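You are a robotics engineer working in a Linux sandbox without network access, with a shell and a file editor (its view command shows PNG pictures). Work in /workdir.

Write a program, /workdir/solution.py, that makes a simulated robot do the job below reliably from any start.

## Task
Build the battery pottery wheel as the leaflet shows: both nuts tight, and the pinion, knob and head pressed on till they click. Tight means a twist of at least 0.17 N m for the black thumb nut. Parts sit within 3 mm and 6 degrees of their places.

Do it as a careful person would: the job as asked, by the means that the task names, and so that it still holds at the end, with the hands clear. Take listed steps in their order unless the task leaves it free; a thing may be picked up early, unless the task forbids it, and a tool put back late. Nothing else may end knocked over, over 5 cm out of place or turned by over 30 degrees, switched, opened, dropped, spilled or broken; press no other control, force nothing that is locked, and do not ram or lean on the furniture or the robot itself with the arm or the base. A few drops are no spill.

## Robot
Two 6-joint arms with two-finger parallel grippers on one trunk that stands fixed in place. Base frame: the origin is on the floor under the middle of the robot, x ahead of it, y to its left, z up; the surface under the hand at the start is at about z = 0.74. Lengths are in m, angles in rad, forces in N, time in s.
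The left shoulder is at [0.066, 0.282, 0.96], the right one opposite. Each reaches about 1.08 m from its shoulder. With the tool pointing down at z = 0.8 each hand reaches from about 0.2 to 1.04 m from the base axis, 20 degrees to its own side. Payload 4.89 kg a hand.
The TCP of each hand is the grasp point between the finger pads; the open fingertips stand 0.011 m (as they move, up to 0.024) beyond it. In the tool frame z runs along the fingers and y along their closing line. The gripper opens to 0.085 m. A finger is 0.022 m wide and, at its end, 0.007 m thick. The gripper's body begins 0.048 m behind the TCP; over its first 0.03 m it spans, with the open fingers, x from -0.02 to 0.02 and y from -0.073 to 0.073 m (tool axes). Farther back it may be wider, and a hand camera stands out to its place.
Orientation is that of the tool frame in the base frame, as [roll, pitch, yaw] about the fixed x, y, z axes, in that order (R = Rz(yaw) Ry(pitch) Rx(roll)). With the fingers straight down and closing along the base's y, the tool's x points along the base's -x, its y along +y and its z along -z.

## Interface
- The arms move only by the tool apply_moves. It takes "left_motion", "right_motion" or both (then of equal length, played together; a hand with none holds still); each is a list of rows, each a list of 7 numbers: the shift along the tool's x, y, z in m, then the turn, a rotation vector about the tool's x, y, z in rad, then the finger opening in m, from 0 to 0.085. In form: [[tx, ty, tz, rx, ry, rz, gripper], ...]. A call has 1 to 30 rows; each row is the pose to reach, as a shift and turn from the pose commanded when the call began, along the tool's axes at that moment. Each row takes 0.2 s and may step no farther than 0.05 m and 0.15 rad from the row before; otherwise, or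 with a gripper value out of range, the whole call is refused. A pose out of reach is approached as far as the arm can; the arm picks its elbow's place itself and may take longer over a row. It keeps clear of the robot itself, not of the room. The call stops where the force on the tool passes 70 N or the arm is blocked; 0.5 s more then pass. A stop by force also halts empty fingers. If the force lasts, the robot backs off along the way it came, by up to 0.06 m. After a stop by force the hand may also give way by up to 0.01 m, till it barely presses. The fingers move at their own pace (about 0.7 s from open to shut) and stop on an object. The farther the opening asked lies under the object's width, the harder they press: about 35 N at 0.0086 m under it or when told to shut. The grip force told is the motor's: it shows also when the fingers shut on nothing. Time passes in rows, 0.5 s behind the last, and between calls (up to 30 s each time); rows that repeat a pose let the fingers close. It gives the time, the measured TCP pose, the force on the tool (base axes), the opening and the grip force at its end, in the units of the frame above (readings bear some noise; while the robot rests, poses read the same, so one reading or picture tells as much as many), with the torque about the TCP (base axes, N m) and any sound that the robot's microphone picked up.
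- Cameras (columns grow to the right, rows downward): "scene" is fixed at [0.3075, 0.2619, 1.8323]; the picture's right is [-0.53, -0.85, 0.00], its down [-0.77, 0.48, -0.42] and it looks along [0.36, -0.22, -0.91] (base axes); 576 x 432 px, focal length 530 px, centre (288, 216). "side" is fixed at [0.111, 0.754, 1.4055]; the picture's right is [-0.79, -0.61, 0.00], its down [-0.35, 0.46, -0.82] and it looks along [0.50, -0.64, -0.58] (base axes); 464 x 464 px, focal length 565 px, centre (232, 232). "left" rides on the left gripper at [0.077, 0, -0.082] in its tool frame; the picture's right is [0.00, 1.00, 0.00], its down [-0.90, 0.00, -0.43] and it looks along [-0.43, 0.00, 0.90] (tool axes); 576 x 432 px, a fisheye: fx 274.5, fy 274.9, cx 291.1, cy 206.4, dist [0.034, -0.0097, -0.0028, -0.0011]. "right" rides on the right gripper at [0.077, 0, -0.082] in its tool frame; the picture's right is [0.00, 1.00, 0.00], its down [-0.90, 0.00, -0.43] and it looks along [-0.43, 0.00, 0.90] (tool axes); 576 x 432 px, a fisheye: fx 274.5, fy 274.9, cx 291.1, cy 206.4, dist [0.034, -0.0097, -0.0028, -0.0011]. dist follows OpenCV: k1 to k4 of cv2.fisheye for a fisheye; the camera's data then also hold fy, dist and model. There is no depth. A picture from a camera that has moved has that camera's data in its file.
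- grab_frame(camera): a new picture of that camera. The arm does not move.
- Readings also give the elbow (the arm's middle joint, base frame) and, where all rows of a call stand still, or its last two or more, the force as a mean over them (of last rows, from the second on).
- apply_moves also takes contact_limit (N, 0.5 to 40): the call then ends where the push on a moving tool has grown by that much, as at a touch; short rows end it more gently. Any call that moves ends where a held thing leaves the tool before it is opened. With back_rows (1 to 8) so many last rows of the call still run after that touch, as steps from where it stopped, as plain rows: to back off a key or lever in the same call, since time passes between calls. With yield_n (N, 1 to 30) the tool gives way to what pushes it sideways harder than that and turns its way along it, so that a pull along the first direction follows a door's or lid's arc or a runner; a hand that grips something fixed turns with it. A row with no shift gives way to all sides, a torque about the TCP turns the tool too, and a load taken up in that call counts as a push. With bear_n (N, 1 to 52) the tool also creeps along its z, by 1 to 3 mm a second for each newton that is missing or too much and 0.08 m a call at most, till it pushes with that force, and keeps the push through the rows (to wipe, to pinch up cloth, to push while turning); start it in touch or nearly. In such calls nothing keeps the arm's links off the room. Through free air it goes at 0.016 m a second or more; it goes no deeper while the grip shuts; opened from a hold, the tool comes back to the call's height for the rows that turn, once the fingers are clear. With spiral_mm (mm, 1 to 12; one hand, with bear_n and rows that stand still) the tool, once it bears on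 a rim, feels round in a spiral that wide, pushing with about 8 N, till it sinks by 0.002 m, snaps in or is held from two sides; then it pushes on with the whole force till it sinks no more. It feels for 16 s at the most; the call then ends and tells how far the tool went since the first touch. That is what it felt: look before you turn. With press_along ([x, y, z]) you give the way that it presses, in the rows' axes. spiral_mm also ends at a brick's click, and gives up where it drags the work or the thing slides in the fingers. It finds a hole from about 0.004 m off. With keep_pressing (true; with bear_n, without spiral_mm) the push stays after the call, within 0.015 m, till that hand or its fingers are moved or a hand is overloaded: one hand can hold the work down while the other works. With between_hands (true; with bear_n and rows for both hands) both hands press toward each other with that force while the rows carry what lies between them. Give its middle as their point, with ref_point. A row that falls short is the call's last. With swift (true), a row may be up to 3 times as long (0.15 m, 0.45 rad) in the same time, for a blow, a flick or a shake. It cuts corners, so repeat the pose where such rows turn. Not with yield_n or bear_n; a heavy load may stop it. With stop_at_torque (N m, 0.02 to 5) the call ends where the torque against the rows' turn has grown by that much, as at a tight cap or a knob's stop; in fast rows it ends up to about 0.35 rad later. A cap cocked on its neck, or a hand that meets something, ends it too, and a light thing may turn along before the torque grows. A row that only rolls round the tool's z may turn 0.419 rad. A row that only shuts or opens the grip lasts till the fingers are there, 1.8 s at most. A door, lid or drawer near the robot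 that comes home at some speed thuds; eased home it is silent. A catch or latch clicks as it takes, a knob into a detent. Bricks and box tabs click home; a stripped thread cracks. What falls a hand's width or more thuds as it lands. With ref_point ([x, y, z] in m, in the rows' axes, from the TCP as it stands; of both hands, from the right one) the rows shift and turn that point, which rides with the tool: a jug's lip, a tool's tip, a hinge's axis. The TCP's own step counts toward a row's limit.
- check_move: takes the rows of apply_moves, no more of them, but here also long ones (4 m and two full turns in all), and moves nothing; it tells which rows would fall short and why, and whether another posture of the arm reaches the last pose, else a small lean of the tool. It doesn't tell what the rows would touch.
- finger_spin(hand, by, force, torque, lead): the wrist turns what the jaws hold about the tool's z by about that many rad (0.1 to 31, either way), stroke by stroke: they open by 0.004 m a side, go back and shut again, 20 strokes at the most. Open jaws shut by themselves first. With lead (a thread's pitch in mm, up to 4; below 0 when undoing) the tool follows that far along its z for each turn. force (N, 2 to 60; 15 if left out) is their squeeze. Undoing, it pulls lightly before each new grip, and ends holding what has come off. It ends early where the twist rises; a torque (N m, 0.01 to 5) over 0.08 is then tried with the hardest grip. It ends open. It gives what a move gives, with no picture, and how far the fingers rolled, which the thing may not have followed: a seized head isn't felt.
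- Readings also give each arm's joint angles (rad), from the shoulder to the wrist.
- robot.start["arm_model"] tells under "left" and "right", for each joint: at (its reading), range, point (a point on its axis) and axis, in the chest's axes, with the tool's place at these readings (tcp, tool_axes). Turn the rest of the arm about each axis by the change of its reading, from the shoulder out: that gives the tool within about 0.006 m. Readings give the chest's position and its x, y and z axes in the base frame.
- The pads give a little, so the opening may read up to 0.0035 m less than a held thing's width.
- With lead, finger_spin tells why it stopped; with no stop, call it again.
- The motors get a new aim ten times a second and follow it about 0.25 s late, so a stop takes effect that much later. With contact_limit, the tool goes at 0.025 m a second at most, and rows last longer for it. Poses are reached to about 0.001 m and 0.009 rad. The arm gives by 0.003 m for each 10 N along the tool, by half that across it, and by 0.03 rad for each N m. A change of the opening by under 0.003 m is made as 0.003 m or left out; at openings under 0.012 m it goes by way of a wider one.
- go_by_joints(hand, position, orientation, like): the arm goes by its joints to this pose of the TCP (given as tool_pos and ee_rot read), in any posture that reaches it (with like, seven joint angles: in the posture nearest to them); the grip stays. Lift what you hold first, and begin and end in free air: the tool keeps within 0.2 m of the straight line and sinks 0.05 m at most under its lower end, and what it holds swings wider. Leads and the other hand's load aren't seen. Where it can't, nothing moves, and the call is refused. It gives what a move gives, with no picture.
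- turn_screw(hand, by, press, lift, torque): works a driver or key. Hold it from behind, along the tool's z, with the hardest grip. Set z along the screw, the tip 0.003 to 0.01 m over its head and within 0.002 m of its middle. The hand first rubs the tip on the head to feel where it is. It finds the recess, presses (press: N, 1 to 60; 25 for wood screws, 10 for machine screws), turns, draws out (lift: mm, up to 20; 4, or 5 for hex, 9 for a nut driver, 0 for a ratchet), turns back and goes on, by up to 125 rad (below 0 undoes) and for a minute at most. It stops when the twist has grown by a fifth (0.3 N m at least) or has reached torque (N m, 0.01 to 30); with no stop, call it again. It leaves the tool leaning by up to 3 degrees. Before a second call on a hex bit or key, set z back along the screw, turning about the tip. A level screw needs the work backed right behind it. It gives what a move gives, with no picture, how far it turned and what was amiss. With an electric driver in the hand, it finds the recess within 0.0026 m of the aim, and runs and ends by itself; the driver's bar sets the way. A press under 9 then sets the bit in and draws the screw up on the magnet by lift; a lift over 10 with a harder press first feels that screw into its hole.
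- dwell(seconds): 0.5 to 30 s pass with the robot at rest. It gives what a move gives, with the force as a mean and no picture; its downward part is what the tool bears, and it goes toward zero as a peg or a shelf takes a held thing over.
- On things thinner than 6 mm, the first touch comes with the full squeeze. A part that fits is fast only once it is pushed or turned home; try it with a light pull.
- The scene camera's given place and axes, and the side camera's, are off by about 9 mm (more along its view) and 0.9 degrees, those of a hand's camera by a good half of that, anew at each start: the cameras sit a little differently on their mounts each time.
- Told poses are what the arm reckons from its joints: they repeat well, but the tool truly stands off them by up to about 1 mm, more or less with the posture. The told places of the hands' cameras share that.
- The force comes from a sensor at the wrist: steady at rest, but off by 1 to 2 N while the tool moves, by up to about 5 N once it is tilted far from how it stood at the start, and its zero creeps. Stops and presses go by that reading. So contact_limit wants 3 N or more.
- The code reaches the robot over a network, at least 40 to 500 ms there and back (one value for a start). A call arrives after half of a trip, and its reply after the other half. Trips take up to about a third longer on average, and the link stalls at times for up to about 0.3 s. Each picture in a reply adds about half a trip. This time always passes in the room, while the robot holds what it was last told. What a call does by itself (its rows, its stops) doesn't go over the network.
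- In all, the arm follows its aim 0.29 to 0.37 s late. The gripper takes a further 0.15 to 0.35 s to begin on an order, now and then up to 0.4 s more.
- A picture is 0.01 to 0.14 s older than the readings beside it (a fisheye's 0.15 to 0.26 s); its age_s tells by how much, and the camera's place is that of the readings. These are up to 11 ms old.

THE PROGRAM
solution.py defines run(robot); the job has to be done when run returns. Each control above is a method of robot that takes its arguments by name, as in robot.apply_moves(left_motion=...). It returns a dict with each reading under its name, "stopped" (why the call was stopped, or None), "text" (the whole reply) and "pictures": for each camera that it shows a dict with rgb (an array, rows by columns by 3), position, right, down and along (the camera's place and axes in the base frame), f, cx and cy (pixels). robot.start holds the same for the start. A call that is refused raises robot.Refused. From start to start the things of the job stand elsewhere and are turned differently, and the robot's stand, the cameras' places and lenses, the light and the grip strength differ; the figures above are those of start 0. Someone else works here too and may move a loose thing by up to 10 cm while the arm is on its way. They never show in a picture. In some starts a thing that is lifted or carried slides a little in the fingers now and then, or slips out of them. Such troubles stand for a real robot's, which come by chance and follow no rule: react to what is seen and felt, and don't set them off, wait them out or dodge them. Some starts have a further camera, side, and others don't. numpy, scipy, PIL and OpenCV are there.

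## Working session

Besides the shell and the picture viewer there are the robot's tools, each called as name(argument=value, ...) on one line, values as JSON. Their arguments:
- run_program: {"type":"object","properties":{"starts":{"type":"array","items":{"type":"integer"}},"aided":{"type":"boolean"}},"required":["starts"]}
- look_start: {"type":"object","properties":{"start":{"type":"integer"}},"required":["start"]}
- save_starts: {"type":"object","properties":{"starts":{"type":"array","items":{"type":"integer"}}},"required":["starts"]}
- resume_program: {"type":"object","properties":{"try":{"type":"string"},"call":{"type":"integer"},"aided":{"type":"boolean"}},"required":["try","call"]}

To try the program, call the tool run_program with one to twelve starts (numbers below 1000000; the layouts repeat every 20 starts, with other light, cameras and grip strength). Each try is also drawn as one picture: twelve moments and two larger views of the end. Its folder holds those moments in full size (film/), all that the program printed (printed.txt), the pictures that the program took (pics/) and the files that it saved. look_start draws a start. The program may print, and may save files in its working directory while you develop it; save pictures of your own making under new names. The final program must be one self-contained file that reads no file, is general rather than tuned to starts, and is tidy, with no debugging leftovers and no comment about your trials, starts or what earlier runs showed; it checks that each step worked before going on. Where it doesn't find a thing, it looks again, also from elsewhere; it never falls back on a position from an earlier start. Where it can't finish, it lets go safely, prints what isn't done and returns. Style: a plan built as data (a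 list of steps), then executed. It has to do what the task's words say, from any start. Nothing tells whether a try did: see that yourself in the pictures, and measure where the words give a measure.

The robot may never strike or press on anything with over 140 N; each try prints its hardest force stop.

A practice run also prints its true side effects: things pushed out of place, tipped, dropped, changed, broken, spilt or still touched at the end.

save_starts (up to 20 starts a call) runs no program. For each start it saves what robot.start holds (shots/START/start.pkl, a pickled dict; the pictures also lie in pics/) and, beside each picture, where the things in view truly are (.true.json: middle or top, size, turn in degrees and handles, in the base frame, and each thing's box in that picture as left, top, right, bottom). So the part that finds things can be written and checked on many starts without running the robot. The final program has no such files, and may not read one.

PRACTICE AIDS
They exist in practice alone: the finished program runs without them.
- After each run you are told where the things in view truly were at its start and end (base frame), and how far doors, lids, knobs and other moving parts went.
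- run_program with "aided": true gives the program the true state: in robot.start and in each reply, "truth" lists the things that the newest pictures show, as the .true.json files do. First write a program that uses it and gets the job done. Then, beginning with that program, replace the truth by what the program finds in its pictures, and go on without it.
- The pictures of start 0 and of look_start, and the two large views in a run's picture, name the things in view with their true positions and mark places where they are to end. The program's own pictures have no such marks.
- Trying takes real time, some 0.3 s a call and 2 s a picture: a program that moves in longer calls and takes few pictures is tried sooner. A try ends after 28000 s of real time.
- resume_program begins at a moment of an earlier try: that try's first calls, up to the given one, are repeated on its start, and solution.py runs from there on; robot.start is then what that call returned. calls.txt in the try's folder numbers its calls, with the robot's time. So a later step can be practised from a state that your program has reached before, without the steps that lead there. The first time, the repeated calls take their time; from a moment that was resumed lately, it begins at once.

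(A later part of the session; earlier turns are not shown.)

```bash
cd /workdir; cat dev/src/30_* dev/src/40_*
```

```text
# ---------------------------------------------------------------- pictures

STRESS_HUE = 1.3 * np.eye(3) - 0.6 / 3      # weighs changes of hue more than changes of brightness


def tip_reach(opening):
    """How far the fingertips stand beyond the TCP at this opening."""
    return np.sqrt(0.057 ** 2 - (opening / 2 - 0.0067) ** 2) - 0.0326


@lru_cache(100)
def gripper(opening):
    """Boxes that enclose the fingers and the gripper's body, in the tool frame."""
    half, tip = opening / 2 / MM, tip_reach(opening) / MM
    fingers = [link for s in (-1, 1) for link in (
        box('black', 0, s * (half + 4), 22.5, 8, tip - 20, tip),
        box('black', 0, s * (half + 7), 22.5, 14, tip - 42, tip - 20),
        box('black', 0, s * (half + 19), 40, 38, -70, tip - 35))]
    return fingers + [box('black', 0, 0, 76, 130, -160, -50)]


def sample(image, pixels):
    flat = pixels.reshape(-1, 2).astype(np.float32)
    rows = np.zeros((len(flat) // 1024 + 1, 1024, 2), np.float32)
    rows.reshape(-1, 2)[:len(flat)] = flat
    values = cv2.remap(image, rows, None, cv2.INTER_LINEAR, borderMode=cv2.BORDER_REPLICATE)
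    return values.reshape(-1, *image.shape[2:])[:len(flat)].reshape(*pixels.shape[:-1], *image.shape[2:])


def told_pose(picture):
    u, _, vt = np.linalg.svd(np.c_[picture['right'], picture['down'], picture['along']])
    return frame(picture['position'], u @ vt)


class View:
    """A picture of a hand's fisheye camera, with the fingers that stand in it."""

    def __init__(self, picture, told, mount, tool, opening):
        self.rgb = picture['rgb']
        self.told, self.pose, self.tool = told, told @ mount, tool
        self.screens = [(gripper(opening), tool)]       # the fingers and what they hold
        self.focal = np.array([picture['f'], picture['fy']])
        self.centre = np.array([picture['cx'], picture['cy']])
        self.distortion = [*picture['dist'][::-1], 1]
        red, green, blue = np.moveaxis(self.rgb + 1.0, -1, 0)
        wooden = (abs(red / green - 1.35) < 0.15) & (abs(blue / green - 0.68) < 0.15) & (green > 70)
        self.gain = np.median(self.rgb[wooden], axis=0) / WOOD if wooden.mean() > 0.03 else np.ones(3)
        self.light = {}     # on the level faces of each material: below 0 is shade, 1 is glare
        smooth = cv2.GaussianBlur((self.rgb @ STRESS_HUE).astype(np.float32), (0, 0), 0.6)
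        self.slopes = [cv2.Scharr(smooth, -1, 1 - k, k, scale=1 / 32) for k in (0, 1)]

    @property
    def eye(self):
        return self.pose[:3, 3]

    def pixels(self, local):
        across = np.maximum(np.hypot(local[..., 0], local[..., 1]), 1e-9)
        angle = np.minimum(np.arctan2(across, local[..., 2]), 1.5)
        scale = angle * np.polyval(self.distortion, angle * angle) / across
        return self.centre + self.focal * local[..., :2] * scale[..., None]

    def project(self, points):
        return self.pixels(carry(inv(self.pose), points))

    def rays(self, pixels):
        flat = (pixels - self.centre) / self.focal
        angle = bent = norm(flat, axis=-1, keepdims=True)
        for _ in range(4):
            angle = bent / np.polyval(self.distortion, angle * angle)
        return np.concatenate([unit(flat) * np.sin(angle), np.cos(angle)], -1) @ self.pose[:3, :3].T

    def inside(self, pixels):
        framed = ((pixels > 3) & (pixels < np.array(self.rgb.shape[1::-1]) - 4)).all(-1)
        return framed & (norm(pixels - self.centre, axis=-1) < 1.03 * self.focal[0])

    def shows(self, points, others=()):
        """Which of the points are in the picture and hidden neither by the hand nor by other things."""
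        depth = cast([*self.screens, *others], self.eye, unit(points - self.eye))[0]
        return self.inside(self.project(points)) & (depth > norm(points - self.eye, axis=1) - 0.4 * MM)

    def window(self, part, pose, margin):
        """Corners of the rectangle of pixels round a part."""
        pixels = self.project(carry(pose, part.cloud))
        return pixels.min(0) - margin, pixels.max(0) + margin

    def colours(self, scene, which, level):
        """The colours in which a scene on the table should show, given what `cast` found."""
        looks = []
        for colour in [solid.colour for solids, _ in scene for solid in solids]:
            (top, wall, glaring), light = np.array(COLOURS[colour]), self.light.get(colour, 0)
            looks.append((wall, top + light * (glaring - top if light > 0 else top)))
        wall, top = np.moveaxis(np.array(looks + [(WOOD, WOOD)])[which], 1, 0)
        return np.minimum((wall + level[:, None] * (top - wall)) * self.gain, 255)

    def paint(self, scene, pixels):
        return self.colours(scene, *cast(scene, self.eye, self.rays(pixels))[1:])

    def edges(self, model, others):
        """The edges of a model that show in this view: points, normals and the step in colour across them."""
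        scene, points, tangents = [*model, *others], [], []
        for solids, pose in model:
            if not solids:
                continue
            step = max(MM, norm(pose[:3, 3] - self.eye) * 2.5 / self.focal[0])
            local_points, local_tangents = outline(solids, carry(inv(pose), self.eye), step)
            points.append(carry(pose, local_points))
            tangents.append(local_tangents @ pose[:3, :3].T)
        points, tangents = np.concatenate(points), np.concatenate(tangents)
        pixels, seen = self.project(points), self.shows(points, scene)
        normals = unit(self.project(points + 0.1 * MM * tangents) - pixels) @ [[0, 1], [-1, 0]]
        points, pixels, normals = points[seen], pixels[seen], normals[seen]
        sides = self.paint(scene, np.r_[pixels + 0.7 * normals, pixels - 0.7 * normals])
        steps = (sides[:len(points)] - sides[len(points):]) @ STRESS_HUE
        plain = norm(steps, axis=1) > 15
        return points[plain], normals[plain], unit(steps[plain])

    def contrast(self, pixels, normals, steps):
        """Strength of the edges at these pixels, as far as they run and change colour as expected."""
        gx, gy = (sample(slope, pixels) for slope in self.slopes)
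        agreeing = np.maximum(((gx * normals[..., :1] + gy * normals[..., 1:]) * steps).sum(-1), 0)
        return agreeing ** 3 / ((gx * gx + gy * gy).sum(-1) + 1e-6)

    def nearest_edge(self, pixels, normals, steps, reach):
        """Offset along each normal to the best edge within about `reach` pixels, and its weight."""
        offsets = np.arange(-np.ceil(4 * reach) - 2, np.ceil(4 * reach) + 3) / 2
        strength = self.contrast(pixels[:, None] + offsets[:, None] * normals[:, None], normals[:, None], steps[:, None])
        before, peak, after = strength[:, :-2], strength[:, 1:-1], strength[:, 2:]
        merit = peak * (peak >= before) * (peak > after) * np.exp(-0.5 * (offsets[1:-1] / reach) ** 2)
        best = np.arange(len(pixels)), merit.argmax(1)
        before, peak, after, found = before[best], peak[best], after[best], merit[best] > 0
        offset = found * (offsets[best[1] + 1] + 0.25 * (before - after) / np.minimum(before - 2 * peak + after, -1e-6))
        return offset, found * peak ** 2 / (peak ** 2 + 16) / (1 + (1.5 * offset / reach) ** 2)


def fit(views, model, spread, others=(), reaches=(3, 2, 1.5, 1, 1), mount_spread=None):
    """Moves a model, a list of (solids, pose), as one body until its edges lie on those in the views.

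    `spread` tells how far the six coordinates of its first member may be expected to change. With
    `mount_spread` the camera's error on its mount is solved for too, and is put into the views.
    Returns the first member's pose and the share of the model's edges that the views bear out.
    """
    spread = np.r_[spread, np.zeros(6) if mount_spread is None else mount_spread]
    start, free, state = model[0][1], np.flatnonzero(spread), np.zeros(12)

    def pixels(view, points, state):
        camera = view.pose if mount_spread is None else view.told @ nudge(state[6:])
        return view.pixels(carry(inv(camera) @ start @ nudge(state[:6]), points))

    if mount_spread is not None:
        mount = inv(views[0].told) @ views[0].pose
        state[6:] = *mount[:3, 3], *turn_of(mount)
    for reach in reaches:
        now = start @ nudge(state[:6])
        normal = np.diag(spread[free] ** -2.0)
        pull, weights = -normal @ state[free], []
        for view in views:
            points, normals, steps = view.edges([(solids, now @ inv(start) @ pose) for solids, pose in model], others)
            points = carry(inv(now), points)
            at = pixels(view, points, state)
            offset, weight = view.nearest_edge(at, normals, steps, reach)
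            rates = np.array([((pixels(view, points, state + 1e-6 * np.eye(12)[i]) - at) * normals).sum(1) * 1e6
                              for i in free])
            normal, pull = normal + (rates * weight) @ rates.T, pull + rates @ (weight * offset)
            weights.append(weight)
        state[free] += np.linalg.solve(normal, pull)
        for view in views if mount_spread is not None else ():
            view.pose = view.told @ nudge(state[6:])
    weights = np.concatenate(weights)
    return start @ nudge(state[:6]), weights.sum() / (len(weights) + 5)


def freedom(part, pose, distance, angle=0.15):
    """The spread for `fit`: an upright part can slide and turn, a fallen one can move in every way."""
    fallen = lean_of(pose) > 1e-3
    return np.array([distance, distance, distance * fallen, angle * fallen, angle * fallen, angle * (part.period > 0)])


# ---------------------------------------------------------------- finding things

def likeness(seen, expected):
    """How well colours agree, from 0 to 1. Shade counts for little, hue for much."""
    ratio = np.log(seen + np.float32(35)) - np.log(expected + np.float32(35))
    shade = ratio.mean(-1)
    hue = ((ratio - shade[..., None]) ** 2).sum(-1)
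    return np.exp(-0.5 * (hue / 0.11 ** 2 + (shade / np.where(shade < 0, 0.4, 0.25)) ** 2))


def likeness_to(view, colours, seen):
    """Likeness to the best of the named materials."""
    blends = np.array([(0, 1, 0), (0.5, 0.5, 0), (1, 0, 0), (0.6, 0, 0.4), (0.2, 0, 0.8), (-0.2, 0, 1.2)])
    faces = np.minimum(np.concatenate([blends @ COLOURS[colour] for colour in colours]) * view.gain, 255)
    return np.max([likeness(seen, face) for face in faces.astype(np.float32)], axis=0)


def inland(corners, points):
    """How far inside a convex, counter-clockwise outline the points lie."""
    inward = unit(np.roll(corners, -1, 0) - corners) @ [[0, 1], [-1, 0]]
    return (points[..., :2] @ inward.T - (corners * inward).sum(1)).min(-1)


class Backdrop:
    """A view at half size, and how well the table and the things already known explain each pixel."""

    def __init__(self, view, known, table):
        self.view = view
        self.seen = cv2.pyrDown(view.rgb).astype(np.float32)
        pixels = lattice((0, 0), np.array(self.seen.shape[:2]) - 1, 1)[..., ::-1] * 2
        rays = view.rays(pixels)
        self.explained = likeness(self.seen, WOOD * view.gain)
        self.open = inland(table, view.eye + rays * (TABLE - view.eye[2]) / np.minimum(rays[..., 2:], -1e-6)) > 0.008
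        for part, pose in known:
            low, high = view.window(part, pose, 6)
            near = ((pixels >= low) & (pixels <= high)).all(-1)
            which, level = np.full(near.shape, -1), np.zeros(near.shape)
            _, which[near], level[near] = cast([(part.solids, pose)], view.eye, rays[near])
            covered, fits = maximum_filter(which >= 0, 3), np.ones(near.shape)
            if part is not LEAFLET:
                fits[covered] = likeness_to(view, {solid.colour for solid in part.solids}, self.seen[covered])
            # A dark part stands out from the chassis only if the plate's even grey is taken strictly.
            plate = ~maximum_filter((which != 2) | (level < 0.99), 3)
            if part is CHASSIS and plate.any():
                fits[plate] = 3 * likeness(self.seen[plate], np.median(self.seen[plate], axis=0)) ** 2
            self.explained[covered] = np.maximum(self.explained, fits)[covered]
            self.open |= covered
        self.open &= view.inside(pixels) & (cast(view.screens, view.eye, rays.reshape(-1, 3))[1].reshape(self.open.shape) < 0)

    def novelty(self, colours):
        """For each pixel, the chance that it shows one of the materials where none is known to be."""
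        fits = likeness_to(self.view, colours, self.seen)
        return (fits / (fits + self.explained + 0.03)).astype(np.float32)


def candidates(backdrops, part, points, allowed, count):
    """Of the allowed points of a lattice, those on which the views agree that something of the part's colour is there."""
    total, weight = 0, 0.3
    for backdrop in backdrops:
        view = backdrop.view
        size = min((part.high - part.low)[:2]) / 2 * view.focal[0] / 2 / (view.eye[2] - TABLE)
        novelty, shown = backdrop.novelty([part.colour]), backdrop.open.astype(np.float32)
        inner, outer = (cv2.GaussianBlur(novelty * shown, (0, 0), k * size)
                        / (cv2.GaussianBlur(shown, (0, 0), k * size) + 0.01) for k in (0.5, 1.5))
        pixels = view.project(points)
        trust = sample(shown, pixels / 2) * view.inside(pixels) * unit(view.eye - points)[..., 2] ** 4
        total, weight = total + trust * sample(inner - 0.7 * outer, pixels / 2), weight + trust
    votes = allowed * total / weight
    peaks = (votes == maximum_filter(votes, 7)) & (votes > max(0.03, 0.25 * votes.max()))
    return points[peaks][np.argsort(-votes[peaks])[:count]]


class Trial:
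    """Rates poses of a part near one point by how its colours fill its silhouette, and only that."""

    def __init__(self, backdrops, part, point, others):
        self.part, self.patches = part, []
        reach = norm(part.high - part.middle) * 1.2 + 10 * MM
        for backdrop in backdrops:
            view = backdrop.view
            radius = reach * view.focal[0] / norm(point - view.eye)
            pixels = view.project(point) + lattice((-radius, -radius), (radius, radius), max(1, radius / 22)).reshape(-1, 2)
            pixels = pixels[view.inside(pixels) & (sample(backdrop.open.astype(np.float32), pixels / 2) > 0.9)]
            rays, seen = view.rays(pixels), sample(view.rgb.astype(np.float32), pixels)
            explained = sample(backdrop.explained.astype(np.float32), pixels / 2)
            fits = {colour: likeness_to(view, [colour], seen) for colour in {s.colour for s in part.solids}}
            chances = np.array([fits[s.colour] / (fits[s.colour] + explained + 0.03) for s in part.solids])
            self.patches.append((view.eye, rays, cast(others, view.eye, rays)[0], chances))

    def gain(self, pose):
        total = 0
        for eye, rays, hidden_beyond, chances in self.patches:
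            depth, which, _ = cast([(self.part.solids, pose)], eye, rays)
            shown = np.flatnonzero(depth < hidden_beyond)
            total += (chances[which[shown], shown] - 0.3).sum()
        return total

    def climb(self, pose, steps):
        """Improves a pose by shifts and by turns about the part's middle, in ever smaller steps."""
        best, middle = self.gain(pose), frame(self.part.middle)
        for scale in (1, 0.5, 0.25):
            for _ in range(4):
                before = best
                for step in np.diag(steps)[np.flatnonzero(steps)] * scale:
                    for sign in (1, -1):
                        tried = pose @ middle @ nudge(sign * step) @ inv(middle)
                        gain = self.gain(tried)
                        if gain > best:
                            best, pose = gain, tried
                            break
                if best == before:
                    break
        return best, pose


def colour_match(view, part, pose, others):
    """The share of what stands out from the background in and round a silhouette that the part explains.

    Also sets how the part's material is lit in the view.
    """
    low, high = view.window(part, pose, 10)
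    grid = lattice(low, high, max(1, (high - low).max() / 70))
    shape, pixels, scene = grid.shape[:2], grid.reshape(-1, 2), [(part.solids, pose), *others]
    rays = view.rays(pixels)
    _, which, level = cast(scene, view.eye, rays)
    own = (which >= 0) & (which < len(part.solids))
    near = maximum_filter(own.reshape(shape), 11).ravel() & view.inside(pixels)
    near &= cast(view.screens, view.eye, rays)[1] < 0
    if (own & near).sum() < 20:
        return 0.0
    seen = np.log(sample(view.rgb, pixels)[near] + 35.0)

    def misfit(colours):
        colours = cv2.GaussianBlur(colours.reshape(*shape, 3), (0, 0), 1).reshape(-1, 3)
        error = seen - np.log(colours[near] + 35)
        error -= 0.75 * error.mean(1, keepdims=True)
        return ((error - 0.8 * error.mean()) ** 2).sum()

    def misfit_in(light):
        view.light[part.colour] = light
        return misfit(view.colours(scene, which, level))

    under_hand = norm(carry(pose, part.middle) - view.tool[:3, 3]) < 0.07
    best = misfit_in(min((0, 0.4, 0.8, 1.2) + (-0.25, -0.45, -0.65) * bool(under_hand), key=misfit_in))
    return max(0, 1 - best / misfit(view.paint(others, pixels)))


def rate(views, part, pose, spread, others, **options):
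    """Fits a part from a pose; gives how sure it is that the part is there, from 0 to 1, and the fitted pose."""
    for view in views:
        colour_match(view, part, pose, others)
    phases = (0, -1 / 3, 1 / 3) if isinstance(part.solids[0], Gear) else (0,)
    pose, support = max((fit(views, [(part.solids, pose @ upright(0, 0, 0, phase * part.period * DEG))], spread, others, **options)
                         for phase in phases), key=lambda result: result[1])
    return support * np.mean([colour_match(view, part, pose, others) for view in views]) ** 2, pose


def cloud_of(things):
    return np.concatenate([np.zeros((0, 3))] + [carry(pose, part.cloud) for part, pose in things])


def neighbours(known, part, pose):
    return [(thing.solids, at) for thing, at in known if thing is not part and apart(at, pose) < thing.radius + part.radius + 0.05]


def covered(point, known):
    """Whether a known thing stands over a point or on it."""
    scene = [(part.solids, pose) for part, pose in known]
    return cast(scene, point + [0, 0, 1], np.array([[0, 0, -1.0]]))[0][0] < 1


def best_views(backdrops, part, point, count=3):
    """The backdrops that show a place largest and from most nearly above."""
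    def merit(backdrop):
        view = backdrop.view
        shown = view.shows(point + lattice((-1, -1, 0), (1, 1, 0), 1).reshape(-1, 3) * 0.6 * part.radius).mean()
        return shown ** 2 * (view.eye[2] - point[2]) / norm(view.eye - point) ** 2
    merits = np.array([merit(backdrop) for backdrop in backdrops])
    return [backdrops[i] for i in np.argsort(-merits)[:count] if merits[i] >= 0.2 * merits.max()]


def match_standing(backdrops, part, point, yaws, known):
    """The best (rating, pose) of a part that stands upright with its core near a point."""
    chosen, others = best_views(backdrops, part, point), neighbours(known, part, frame(point))
    trial = Trial(chosen, part, point, others)
    starts = sorted((upright(*point, yaw) @ frame(-part.core) for yaw in yaws), key=trial.gain)[-4:]
    steps = [part.radius / 6, part.radius / 6, 0, 0, 0, 0.15 * part.keyed]
    pose = max((trial.climb(start, steps) for start in starts), key=lambda result: result[0])[1]
    reaches = (12, 8, 5, 3, 2, 1.5) if part.radius > 0.1 else (3, 2, 1.5, 1, 1)
    return rate([backdrop.view for backdrop in chosen], part, pose, freedom(part, pose, 0.01), others, reaches=reaches)


def match_fallen(backdrops, part, point, known):
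    """The best (rating, pose) of a part that rests in any way with its core near a point."""
    chosen, others = best_views(backdrops, part, point), neighbours(known, part, frame(point))
    views, ground = [backdrop.view for backdrop in chosen], cKDTree(cloud_of(known))
    trial, size = Trial(chosen, part, point, others), norm(part.high - part.middle)
    spins = range(0, part.period, 45) if part.keyed else [0]
    matches = []
    for tilt in (0, 15, 40, 65, 90, 120, 150, 180)[:5 if part.reversible else None]:
        free = np.array([1, 1, 1, tilt > 0, tilt > 0, part.period > 0])
        starts = [upright(*point, heading * DEG) @ frame(axes=rot([0, tilt * DEG, 0])) @ upright(0, 0, 0, spin * DEG)
                  @ frame(-part.core) for heading in range(0, 360 if tilt % 180 or part.keyed else 1, 30) for spin in spins]
        for start in sorted(starts, key=trial.gain)[-2:]:
            pose = trial.climb(start, free * [size / 6, size / 6, size / 6, 0.25, 0.25, 0.25 * part.keyed])[1]
            rating, pose = rate(views, part, pose, free * np.repeat([0.005, 0.15], 3), others, reaches=(5, 3, 2, 1.5, 1, 1))
            cloud = carry(pose, part.cloud)
            gap = min(cloud[:, 2].min() - TABLE, max(0, ground.query(cloud)[0].min() - 3 * MM))
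            matches.append((rating * np.exp(-(gap / 0.005) ** 2) * (1.3 if tilt == 0 else 1), pose))
    rating, pose = max(matches, key=lambda match: match[0])
    if part.reversible and pose[2, 2] < 0:
        pose = pose @ frame((0, 0, part.height), rot([np.pi, 0, 0]))
    if lean_of(pose) < 8 * DEG and pose[2, 3] < TABLE + 4 * MM:
        return rating, upright(*pose[:2, 3], TABLE, yaw_of(pose))
    return rating, raised(pose, max(0, TABLE - carry(pose, part.cloud)[:, 2].min()))


def table_outline(views):
    """The corners of the table's top, as far as the views show it."""
    cells = lattice((0.2, -0.8, TABLE), (1.3, 0.8, TABLE), 0.01)[:, :, 0]
    votes = 0
    for view in views:
        shown = view.shows(cells.reshape(-1, 3)).reshape(cells.shape[:2])
        votes = votes + shown * (likeness(sample(view.rgb, view.project(cells)), WOOD * view.gain) - 0.45)
    wooden = cv2.morphologyEx((votes > 0).astype(np.uint8), cv2.MORPH_OPEN, np.ones((7, 7))) > 0
    return cv2.convexHull(cells[wooden][:, :2].astype(np.float32))[:, 0]
```

```bash
cd /workdir; cat dev/src/50_* dev/src/60_* dev/src/65_*
```

```text
# ---------------------------------------------------------------- the hands

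WIDE_OPEN = 0.085
LONGEST_SPAN = 0.812        # from the shoulder to the first wrist joint
WRIST_RANGE = 2.95
JOINT_RADIUS = 0.07
CAMERA_AND_WRIST = [box('black', 72, 0, 76, 70, -135, -70), box('black', 0, 0, 130, 130, -310, -160)]


class Trouble(Exception):
    """Something went wrong with a step, which can be tried again."""


class Lost(Trouble):
    """A thing is not where it was taken to be."""

    def __init__(self, part, pose):
        super().__init__(f'the {part.name} is not where it should be')
        self.part, self.near = part, pose[:2, 3]


class Hopeless(Exception):
    """The job cannot be finished."""


@dataclass
class Load:
    part: Part
    held: np.ndarray        # the part's pose in the tool frame
    width: float            # of the jaws on it
    place: np.ndarray       # a pose of the tool at which it can be put on the table


def tool_axes(heading, lean=0.0):
    """Fingers down, the camera looking toward `heading` and the fingertips leaning that way."""
    return rot([0, 0, heading]) @ rot([0, -lean, 0]) @ np.diag([-1.0, 1.0, -1.0])


def plumb(tool):
    return frame(tool[:3, 3], tool_axes(np.arctan2(-tool[0, 1], tool[1, 1])))


def clearance(boxes, pose, points):
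    """Least distance from the points to boxes that stand at a pose."""
    local = carry(inv(pose), points)
    local = local[(abs(local[:, :2]) < 0.2).all(1)]
    return min(solid.distance(local).min() for solid in boxes) if len(local) else 1


def over_table(boxes, pose):
    """Height of the boxes' lowest corner over the table."""
    return carry(pose, np.concatenate([rim for solid in boxes for rim in solid.rims]))[:, 2].min() - TABLE


class Hand:
    """One arm with its gripper and camera. `pose` is the commanded pose of the TCP."""

    def __init__(self, robot, name):
        self.robot, self.name = robot, name
        self.side = 1 if name == 'left' else -1
        self.shoulder = np.array([0.06, 0.42 * self.side, 0.96])
        self.rest = frame((0.38, 0.56 * self.side, 1.0), tool_axes(0))
        self.mount = np.eye(4)      # from the camera's told pose to its true one
        self.height_error = 0.0     # of the told poses, against the table
        self.brackets = []          # the camera's told pose in the tool frame, from each picture
        self.heard = ''             # all sounds since this was last cleared
        self.load = None
        self.read(robot.start)
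        self.pose = self.measured
        self.opening = min(self.width, WIDE_OPEN)

    def read(self, reply):
        self.reply = reply
        self.width = reply[f'{self.name}_gripper_width']
        self.heard += str(reply.get('heard', ''))

    @property
    def measured(self):
        axes = Rotation.from_euler('xyz', self.reply[f'{self.name}_ee_rot']).as_matrix()
        return raised(frame(self.reply[f'{self.name}_tool_pos'], axes), -self.height_error)

    def look(self):
        picture = self.robot.grab_frame(camera=self.name)['pictures'][self.name]
        told = raised(told_pose(picture), -self.height_error)
        self.brackets.append(inv(self.measured) @ told)
        bracket = np.mean(self.brackets, axis=0)
        u, _, vt = np.linalg.svd(bracket[:3, :3])
        self.pose = told @ inv(frame(bracket[:3, 3], u @ vt))
        return View(picture, told, self.mount, self.pose, min(self.width, WIDE_OPEN))

    def outward(self, point):
        return np.arctan2(point[1] - self.shoulder[1], point[0] - self.shoulder[0])

    def posture(self, pose):
        """At a pose: the points along the wrist from the hand to the forearm, the arm's bearing and its last joint's turn."""
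        last = backed(pose, 0.242)[:3, 3]
        bearing = self.outward(last) + self.side * np.arcsin(min(1, 0.134 / norm((last - self.shoulder)[:2])))
        across = np.array([-np.sin(bearing), np.cos(bearing), 0])
        link = unit(np.cross(pose[:3, 2], across))
        middle = last - 0.1 * link
        joints = np.array([last, middle, middle - across * ((last - self.shoulder) @ across)])
        return joints, bearing, np.arctan2(link @ pose[:3, 1], -link @ pose[:3, 0])

    def span(self, pose):
        return norm(self.posture(pose)[0][-1] - self.shoulder)

    def reaches(self, pose):
        return (self.span(pose) < LONGEST_SPAN - 2 * MM and abs(self.posture(pose)[2]) < WRIST_RANGE
                and pose[1, 3] * self.side > -0.3)

    def nearest_reached(self, pose):
        """The pose, drawn toward the shoulder as far as is needed to reach it."""
        inward = frame((*unit(self.shoulder[:2] - pose[:2, 3]) * 3 * MM, 0))
        while self.span(pose) > LONGEST_SPAN:
            pose = inward @ pose
        return pose

    def room(self, pose, opening, points):
        """Least distance from the points to the hand at a pose, or from its wrist to the table."""
        joints = self.posture(pose)[0]
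        nearest = min(norm(points[::3] - joint, axis=1).min(initial=joint[2] - TABLE) for joint in joints)
        return min(clearance(gripper(opening) + CAMERA_AND_WRIST, pose, points), nearest - JOINT_RADIUS)

    def between(self, start, end, step=0.047):
        """Poses in rows' distance along the straight way from one pose to another, within the wrist's range."""
        (_, bearing0, twist0), (_, bearing1, twist1) = self.posture(start), self.posture(end)
        shift, swing = end[:3, 3] - start[:3, 3], bearing1 - twist1 - bearing0 + twist0
        swing += wrap(yaw_of(plumb(end)) - yaw_of(plumb(start)) - swing)
        rest = turn_of(inv(upright(0, 0, 0, swing) @ start) @ end)
        count = int(max(norm(shift) / step, (abs(swing) + norm(rest)) / 0.14)) + 1
        return [frame(start[:3, 3] + t * shift, rot([0, 0, t * swing]) @ start[:3, :3] @ rot(t * rest))
                for t in np.arange(1, count + 1) / count]

    def play(self, poses, **options):
        """Goes through the poses; returns why the motion was stopped, or None."""
        for first in range(0, len(poses), 22):
            start, batch = self.pose, poses[first:first + 22]
            rows = [[*map(float, (*step[:3, 3], *turn_of(step), self.opening))] for step in inv(start) @ np.array(batch)]
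            self.read(self.robot.apply_moves(**{f'{self.name}_motion': rows}, **options))
            error = inv(batch[-1]) @ self.measured
            short = norm(error[:3, 3]) > 6 * MM or norm(turn_of(error)) > 0.05
            self.pose = self.measured if short or self.reply['stopped'] or 'bear_n' in options else batch[-1]
            self.check_hold()
            if self.reply['stopped'] or short and 'bear_n' not in options:
                return self.reply['stopped'] or 'the arm fell short'
        return None

    def move(self, *poses, step=0.047, **options):
        """Goes straight from pose to pose, with a halt at each corner."""
        rows, start = [], self.pose
        for pose in poses:
            rows += rows[-1:] + self.between(start, pose, step)
            start = pose
        return self.play(rows, **options)

    def go(self, *poses, **options):
        """Like move, through free air."""
        stopped = self.move(*poses, **options)
        if stopped:
            raise Trouble(f'the {self.name} hand did not get where it was sent: {stopped}')

    def bear(self, poses, force, **options):
        """Goes through the poses while it presses straight down."""
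        return self.play(poses, bear_n=force, press_along=[*map(float, -self.pose[2, :3])], **options)

    def withdraw(self, pose):
        """Goes to a pose after pressing; the first move only takes the push off."""
        self.move(self.nearest_reached(pose))
        self.pose = self.measured
        self.go(self.nearest_reached(pose))

    def check_hold(self):
        if self.load and self.width < min(self.load.width - 4 * MM, 4 * MM):
            part, self.load = self.load.part, None
            raise Lost(part, self.pose)

    def set_opening(self, opening):
        self.opening = float(np.clip(opening, 0, WIDE_OPEN))
        self.play([self.pose])


# ---------------------------------------------------------------- choosing grips

FINGER_ROOM = 12 * MM       # by which the jaws stand wider than a part that they go round
HOVER = 20 * MM             # of the fingertips over a part that is looked at
STEEP = np.cos(63 * DEG)    # the tool never points less steeply down than this


@dataclass
class Way:
    """How a hand moves a part: the poses of the tool where it grips and where it lets go."""
    cost: float = np.inf
    hand: Hand = None
    width: float = 0
    pick: np.ndarray = None
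    place: np.ndarray = None


def cheapest(ways):
    return min(ways, key=lambda way: way.cost, default=Way())


def clear_of(part, pose, tool, width):
    """The tool drawn back from a grip until its fingertips are well over the part."""
    tips = backed(tool, -tip_reach(width))
    return backed(tool, (carry(pose, part.cloud)[:, 2].max() + HOVER - tips[2, 3]) / -tool[2, 2])


def grip_cost(hand, tool, width, rise, points):
    """How awkward a grip is; infinite where the hand would hit something or cannot rise from it."""
    if not (hand.reaches(tool) and hand.reaches(raised(tool, rise))):
        return np.inf
    room = hand.room(tool, width + FINGER_ROOM, points)
    if room < 1.5 * MM or over_table(gripper(width) + CAMERA_AND_WRIST, tool) < MM:
        return np.inf
    span, twist = hand.span(tool), abs(hand.posture(tool)[2])
    return 0.02 / min(room, 0.02) + 0.25 * twist + 2 * (twist > 2.6) + span + 60 * max(0, span - 0.78)


def grips(part, pose, lean):
    """The tool poses that hold an upright part by its first handle; the second half is the first turned round."""
    handle = part.handles[0]
    jaws = np.arange(0, 180, 15) if handle.jaws is None else np.array(handle.jaws)
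    tips = carry(pose, np.array([handle.x, 0, part.tips + 11 * np.sin(lean)]) * MM)
    return [backed(frame(tips, tool_axes(yaw_of(pose) + turn * DEG, lean)), tip_reach(handle.width * MM))
            for turn in np.r_[jaws - 90, jaws + 90]]


def upright_way(hand, part, source, target, rise, lean, points):
    """The best way for a hand to move an upright part by its first handle, given how far it must rise from the target."""
    width, picks, places = part.handles[0].width * MM, grips(part, source, lean), grips(part, target, lean)
    costs = np.add.outer([grip_cost(hand, pick, width, part.height - part.tips * MM + HOVER, points) for pick in picks],
                         [grip_cost(hand, place, width, rise, points) for place in places])
    if part.keyed:
        same = np.eye(len(picks), dtype=bool)
        costs[~(same | np.roll(same, len(picks) // 2, 0) & (part.period == 180))] = np.inf
    i, j = np.unravel_index(costs.argmin(), costs.shape)
    return Way(costs[i, j] + 20 * lean, hand, width, picks[i], places[j])


def holds(part, pose):
    """(cost, width, tool pose in the part's frame) of the grips from above on a part that lies in any way."""
    up = pose[2, :3]
    for rank, handle in enumerate(part.handles):
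        width = handle.width * MM
        turns = (np.arctan2(up[1], up[0]) / DEG + np.arange(0, 360, 30) if handle.jaws is None
                 else np.add.outer(handle.jaws, (-90, 90)).ravel())
        for turn, lean in product(turns, range(-180, 180, 10)):
            axes = tool_axes(turn * DEG, lean * DEG)
            askew, steepness = abs(up @ axes[:, 1]), -up @ axes[:, 2]
            if askew > 0.6 or steepness < STEEP:
                continue
            for depth, offset in product((10, 6, 3, 1), (0, 4, -4, 8, -8)):
                tips = ((handle.x, 0, handle.height) + axes @ (offset, 0, depth)) * MM
                hold = backed(frame(tips, axes), tip_reach(width))
                if (over_table(gripper(width) + CAMERA_AND_WRIST, pose @ hold) > MM
                        and clearance(gripper(width + 3 * MM), hold, part.cloud) > MM
                        and clearance(gripper(width + FINGER_ROOM), hold, part.cloud) > 1.5 * MM):
                    yield 2 * rank + 6 / depth + abs(offset) / 5 + 8 * askew + 4 * (1 - steepness), width, hold


def stance(part, hold, width):
    """(cost, pose at the origin of the table) in which a held part is put down as nearly upright as the hold allows.

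    What cannot be stood up in one go is laid on its side.
    """
    for tilt in (0, 10, -10, 20, -20, 30, -30, 80, -80, 90, -90):
        pose = frame(axes=rot(hold[:3, 1] * tilt * DEG))
        pose[2, 3] = TABLE - carry(pose, part.cloud)[:, 2].min()
        tool, settles = pose @ hold, abs(tilt) * DEG < part.tipping / 2
        if (settles or abs(tilt) > 45) and -tool[2, 2] > STEEP and over_table(gripper(width) + CAMERA_AND_WRIST, tool) > 1.5 * MM:
            return abs(tilt) / 4 + 4 * (1 + tool[2, 2]), pose
    return np.inf, None


def way_to_table(hands, part, source, usable, spots, points, suits):
    """A way to put a part, by one of the usable holds, on the first spot that has room and at which its pose `suits`."""
    near, choices = points[norm(points - source[:3, 3], axis=1) < 0.45], []
    for cost, width, hold in usable:
        extra, stand = stance(part, hold, width)
        choices += [(cost + extra, hand, width, hold, stand) for hand in hands if stand is not None and hand.reaches(source @ hold)]
    choices = [(cost + grip_cost(hand, source @ hold, width, 0.04, near), hand, width, hold, stand)
               for cost, hand, width, hold, stand in choices]
    for cost, hand, width, hold, stand in sorted(choices, key=lambda choice: choice[0])[:12]:
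        for x, y in spots if cost < np.inf else ():
            targets = [upright(x, y, 0, yaw * DEG) @ stand for yaw in range(0, 360, 20)]
            ways = [Way(grip_cost(hand, target @ hold, width, 0.04, points), hand, width, source @ hold, target @ hold)
                    for target in targets if hand.reaches(target @ hold) and clearance(part.bounds, target, points) > 10 * MM]
            for way in sorted(ways, key=lambda way: way.cost)[:3]:
                if way.cost < np.inf and suits(way.place @ inv(hold)):
                    return way
    return Way()


# ---------------------------------------------------------------- what stands where

SURE = 0.13                 # least rating at which a part counts as seen
PILE = 0.13                 # no fallen part lies higher than this over the table


class Bench:
    """The table and the poses of all things whose place is known."""

    def __init__(self):
        self.table = None       # its outline
        self.loose = {}         # in the base frame; the chassis and the leaflet are among them
        self.mounted = {}       # in the frame of the chassis

    def pose_of(self, part):
        return self.loose[CHASSIS] @ self.mounted[part] if part in self.mounted else self.loose[part]

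    def things(self, without=()):
        parts = [*self.loose, *(self.mounted if CHASSIS in self.loose else ())]
        return [(part, self.pose_of(part)) for part in parts if part not in without]

    def missing(self):
        parts = [CHASSIS] + [step.part for step in PLAN]
        return [part for part in parts if part not in self.loose and part not in self.mounted]

    def points(self, without=()):
        """Points on everything that a hand could run into."""
        return cloud_of(self.things(without))

    def around(self, part, pose):
        return neighbours(self.things(), part, pose)

    def backdrops(self, views):
        return [Backdrop(view, self.things(), self.table) for view in views]

    def grid(self, low, high, step):
        """A lattice that fills a box, and which of its points are over the table."""
        points = lattice(low, high, step)
        return points, inland(self.table, points[:, :, :1]) > 0

    def spots(self, part, source):
        """Places on the table that have room for a part, the handiest first."""
        grid = lattice(self.table.min(0), self.table.max(0), 0.025).reshape(-1, 2)
        grid = grid[inland(self.table, grid) > part.radius + 0.04]
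        room = cKDTree(self.points([part])[:, :2]).query(grid)[0] - part.high[1]
        costs = norm(grid - source[:2, 3], axis=1) + 1.5 * norm(grid - (0.6, 0), axis=1) - 6 * np.minimum(room, 0.05)
        return grid[[i for i in np.argsort(costs) if room[i] > 15 * MM][:80]]

    def seat(self, step, present=None):
        """Where a step's part has to go, turned as little as may be from its present pose."""
        part, seat = step.part, self.loose[CHASSIS] @ step.seat
        if step.onto in self.mounted:
            home = next(earlier.seat for earlier in PLAN if earlier.part is step.onto)
            seat[:2, 3] = (self.pose_of(step.onto) @ inv(home) @ step.seat)[:2, 3]
        wanted, yaw = yaw_of(seat), yaw_of(seat if present is None else present)
        if step.meshes:
            other = self.pose_of(step.meshes)
            toward = np.arctan2(*(other - seat)[1::-1, 3])
            wanted = toward + part.period * (DEG / 2 - (yaw_of(other) - toward - np.pi) / step.meshes.period)
        if part.keyed or step.meshes:
            yaw += wrap(wanted - yaw, part.period * DEG)
        return upright(*seat[:3, 3], yaw)

    def lined_up(self, step, pose, distance, lean):
        """Whether a step's part is in its seat or straight over it, within a distance and a lean."""
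        seat = self.seat(step, pose)
        turned = step.part.keyed and abs(wrap(yaw_of(pose) - yaw_of(seat))) > 4 * DEG
        return apart(pose, seat) < distance and lean_of(pose) < lean and not turned

    def sight(self, views, part, distance, **options):
        """(rating, pose) of a part within about a distance of its known pose."""
        pose = self.pose_of(part)
        return rate(views, part, pose, freedom(part, pose, distance), self.around(part, pose), **options)

    def sight_wheel(self, views):
        """Measures where the chassis with all its parts stands; tells whether it is about where it was."""
        model = [(part.solids, self.pose_of(part)) for part in (CHASSIS, *self.mounted)]
        pose, support = fit(views, model, [0.004, 0.004, 0, 0, 0, 0.05], reaches=(6, 4, 2.5, 1.5, 1, 1))
        note('chassis', support, inv(self.loose[CHASSIS]) @ pose)
        if support > 0.2:
            self.loose[CHASSIS] = pose
        return support > 0.2

    def forget_gone(self, views):
        """Strikes out the loose things whose places these views show well, but without them."""
        for part, pose in list(self.loose.items()):
            others = [] if part is CHASSIS else self.around(part, pose)
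            good = [view for view in views if view.shows(carry(pose, part.cloud[::5]), others).mean() > 0.85
                    and unit(view.eye - pose[:3, 3])[2] > 0.7]
            if not good or part is LEAFLET:
                continue
            if not (self.sight_wheel(good) if part is CHASSIS else self.sight(good, part, 0.003)[0] > SURE / 2):
                note('gone', part.name)
                del self.loose[part]

    def enter(self, matches):
        """Enters the good ones among (rating, pose, part), each part and each place once."""
        for rating, pose, part in sorted(matches, key=lambda match: -match[0]):
            taken = any(norm(carry(at, thing.middle) - carry(pose, part.middle)) < 12 * MM for thing, at in self.loose.items())
            if rating > SURE and part not in self.loose and not taken:
                self.loose[part] = pose
                note('found', part.name, rating, pose)

    def find_standing(self, views, parts):
        """Looks in the views for parts that stand upright on the table."""
        known, backdrops, matches = self.things(), self.backdrops(views), []
        for part in parts:
            shown = COVER if part is CHASSIS and COVER in self.mounted else part
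            within = np.eye(4) if shown is part else self.mounted[shown]
            level = TABLE + within[2, 3] + shown.core[2]
            if part is LEAFLET:
                points, yaws = lattice((0.95, -0.2, level), (1.1, 0.2, level), 0.15).reshape(-1, 3), [0]
            else:
                grid = self.grid((*self.table.min(0), level), (*self.table.max(0), level), max(3 * MM, part.radius / 12))
                points = [point for point in candidates(backdrops, shown, *grid, 3 if part.radius > 0.04 else 6)
                          if not covered(point, known)]
                yaws = np.arange(0, part.period, 20) * DEG if part.keyed else [0]
            for point in points:
                rating, pose = match_standing(backdrops, shown, point, yaws, known)
                matches.append((rating, pose @ inv(within), part))
        self.enter(matches)

    def traces(self, views, part, count, near=None, reach=0.0):
        """(rating, pose) of a part in any pose at the likeliest points round a place or anywhere on the table."""
        known, backdrops = self.things(), self.backdrops(views)
        low, high = (self.table.min(0), self.table.max(0)) if near is None else (near - reach, near + reach)
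        step, size = max(3 * MM, part.radius / 10, (high - low).max() / 180), norm(part.high - part.middle)
        points, allowed = self.grid((*low, TABLE + 4 * MM), (*high, TABLE + PILE), step)
        distance = cKDTree(self.points([LEAFLET])).query(points, distance_upper_bound=size)[0]
        allowed = allowed & (distance > 4 * MM) & (np.minimum(distance, points[..., 2] - TABLE) < size)
        points = [point for point in candidates(backdrops, part, points, allowed, 3 * count) if not covered(point, known)]
        matches = [match_fallen(backdrops, part, point, known) for point in points[:count]]
        note('traces', part.name, *[x for point, match in zip(points, matches) for x in (point * 1000, match[0])])
        return sorted(matches, key=lambda match: -match[0])

    def identify(self, views, part, near):
        """Looks in close views of a place for a part, or another missing one of its colour."""
        alike = {other.name: other for other in [*self.missing(), part] if other.colour == part.colour}
        self.enter([(*match, other) for other in alike.values()
                    for match in self.traces(views, other, 2, near, 0.02 + part.radius)[:1]])
```

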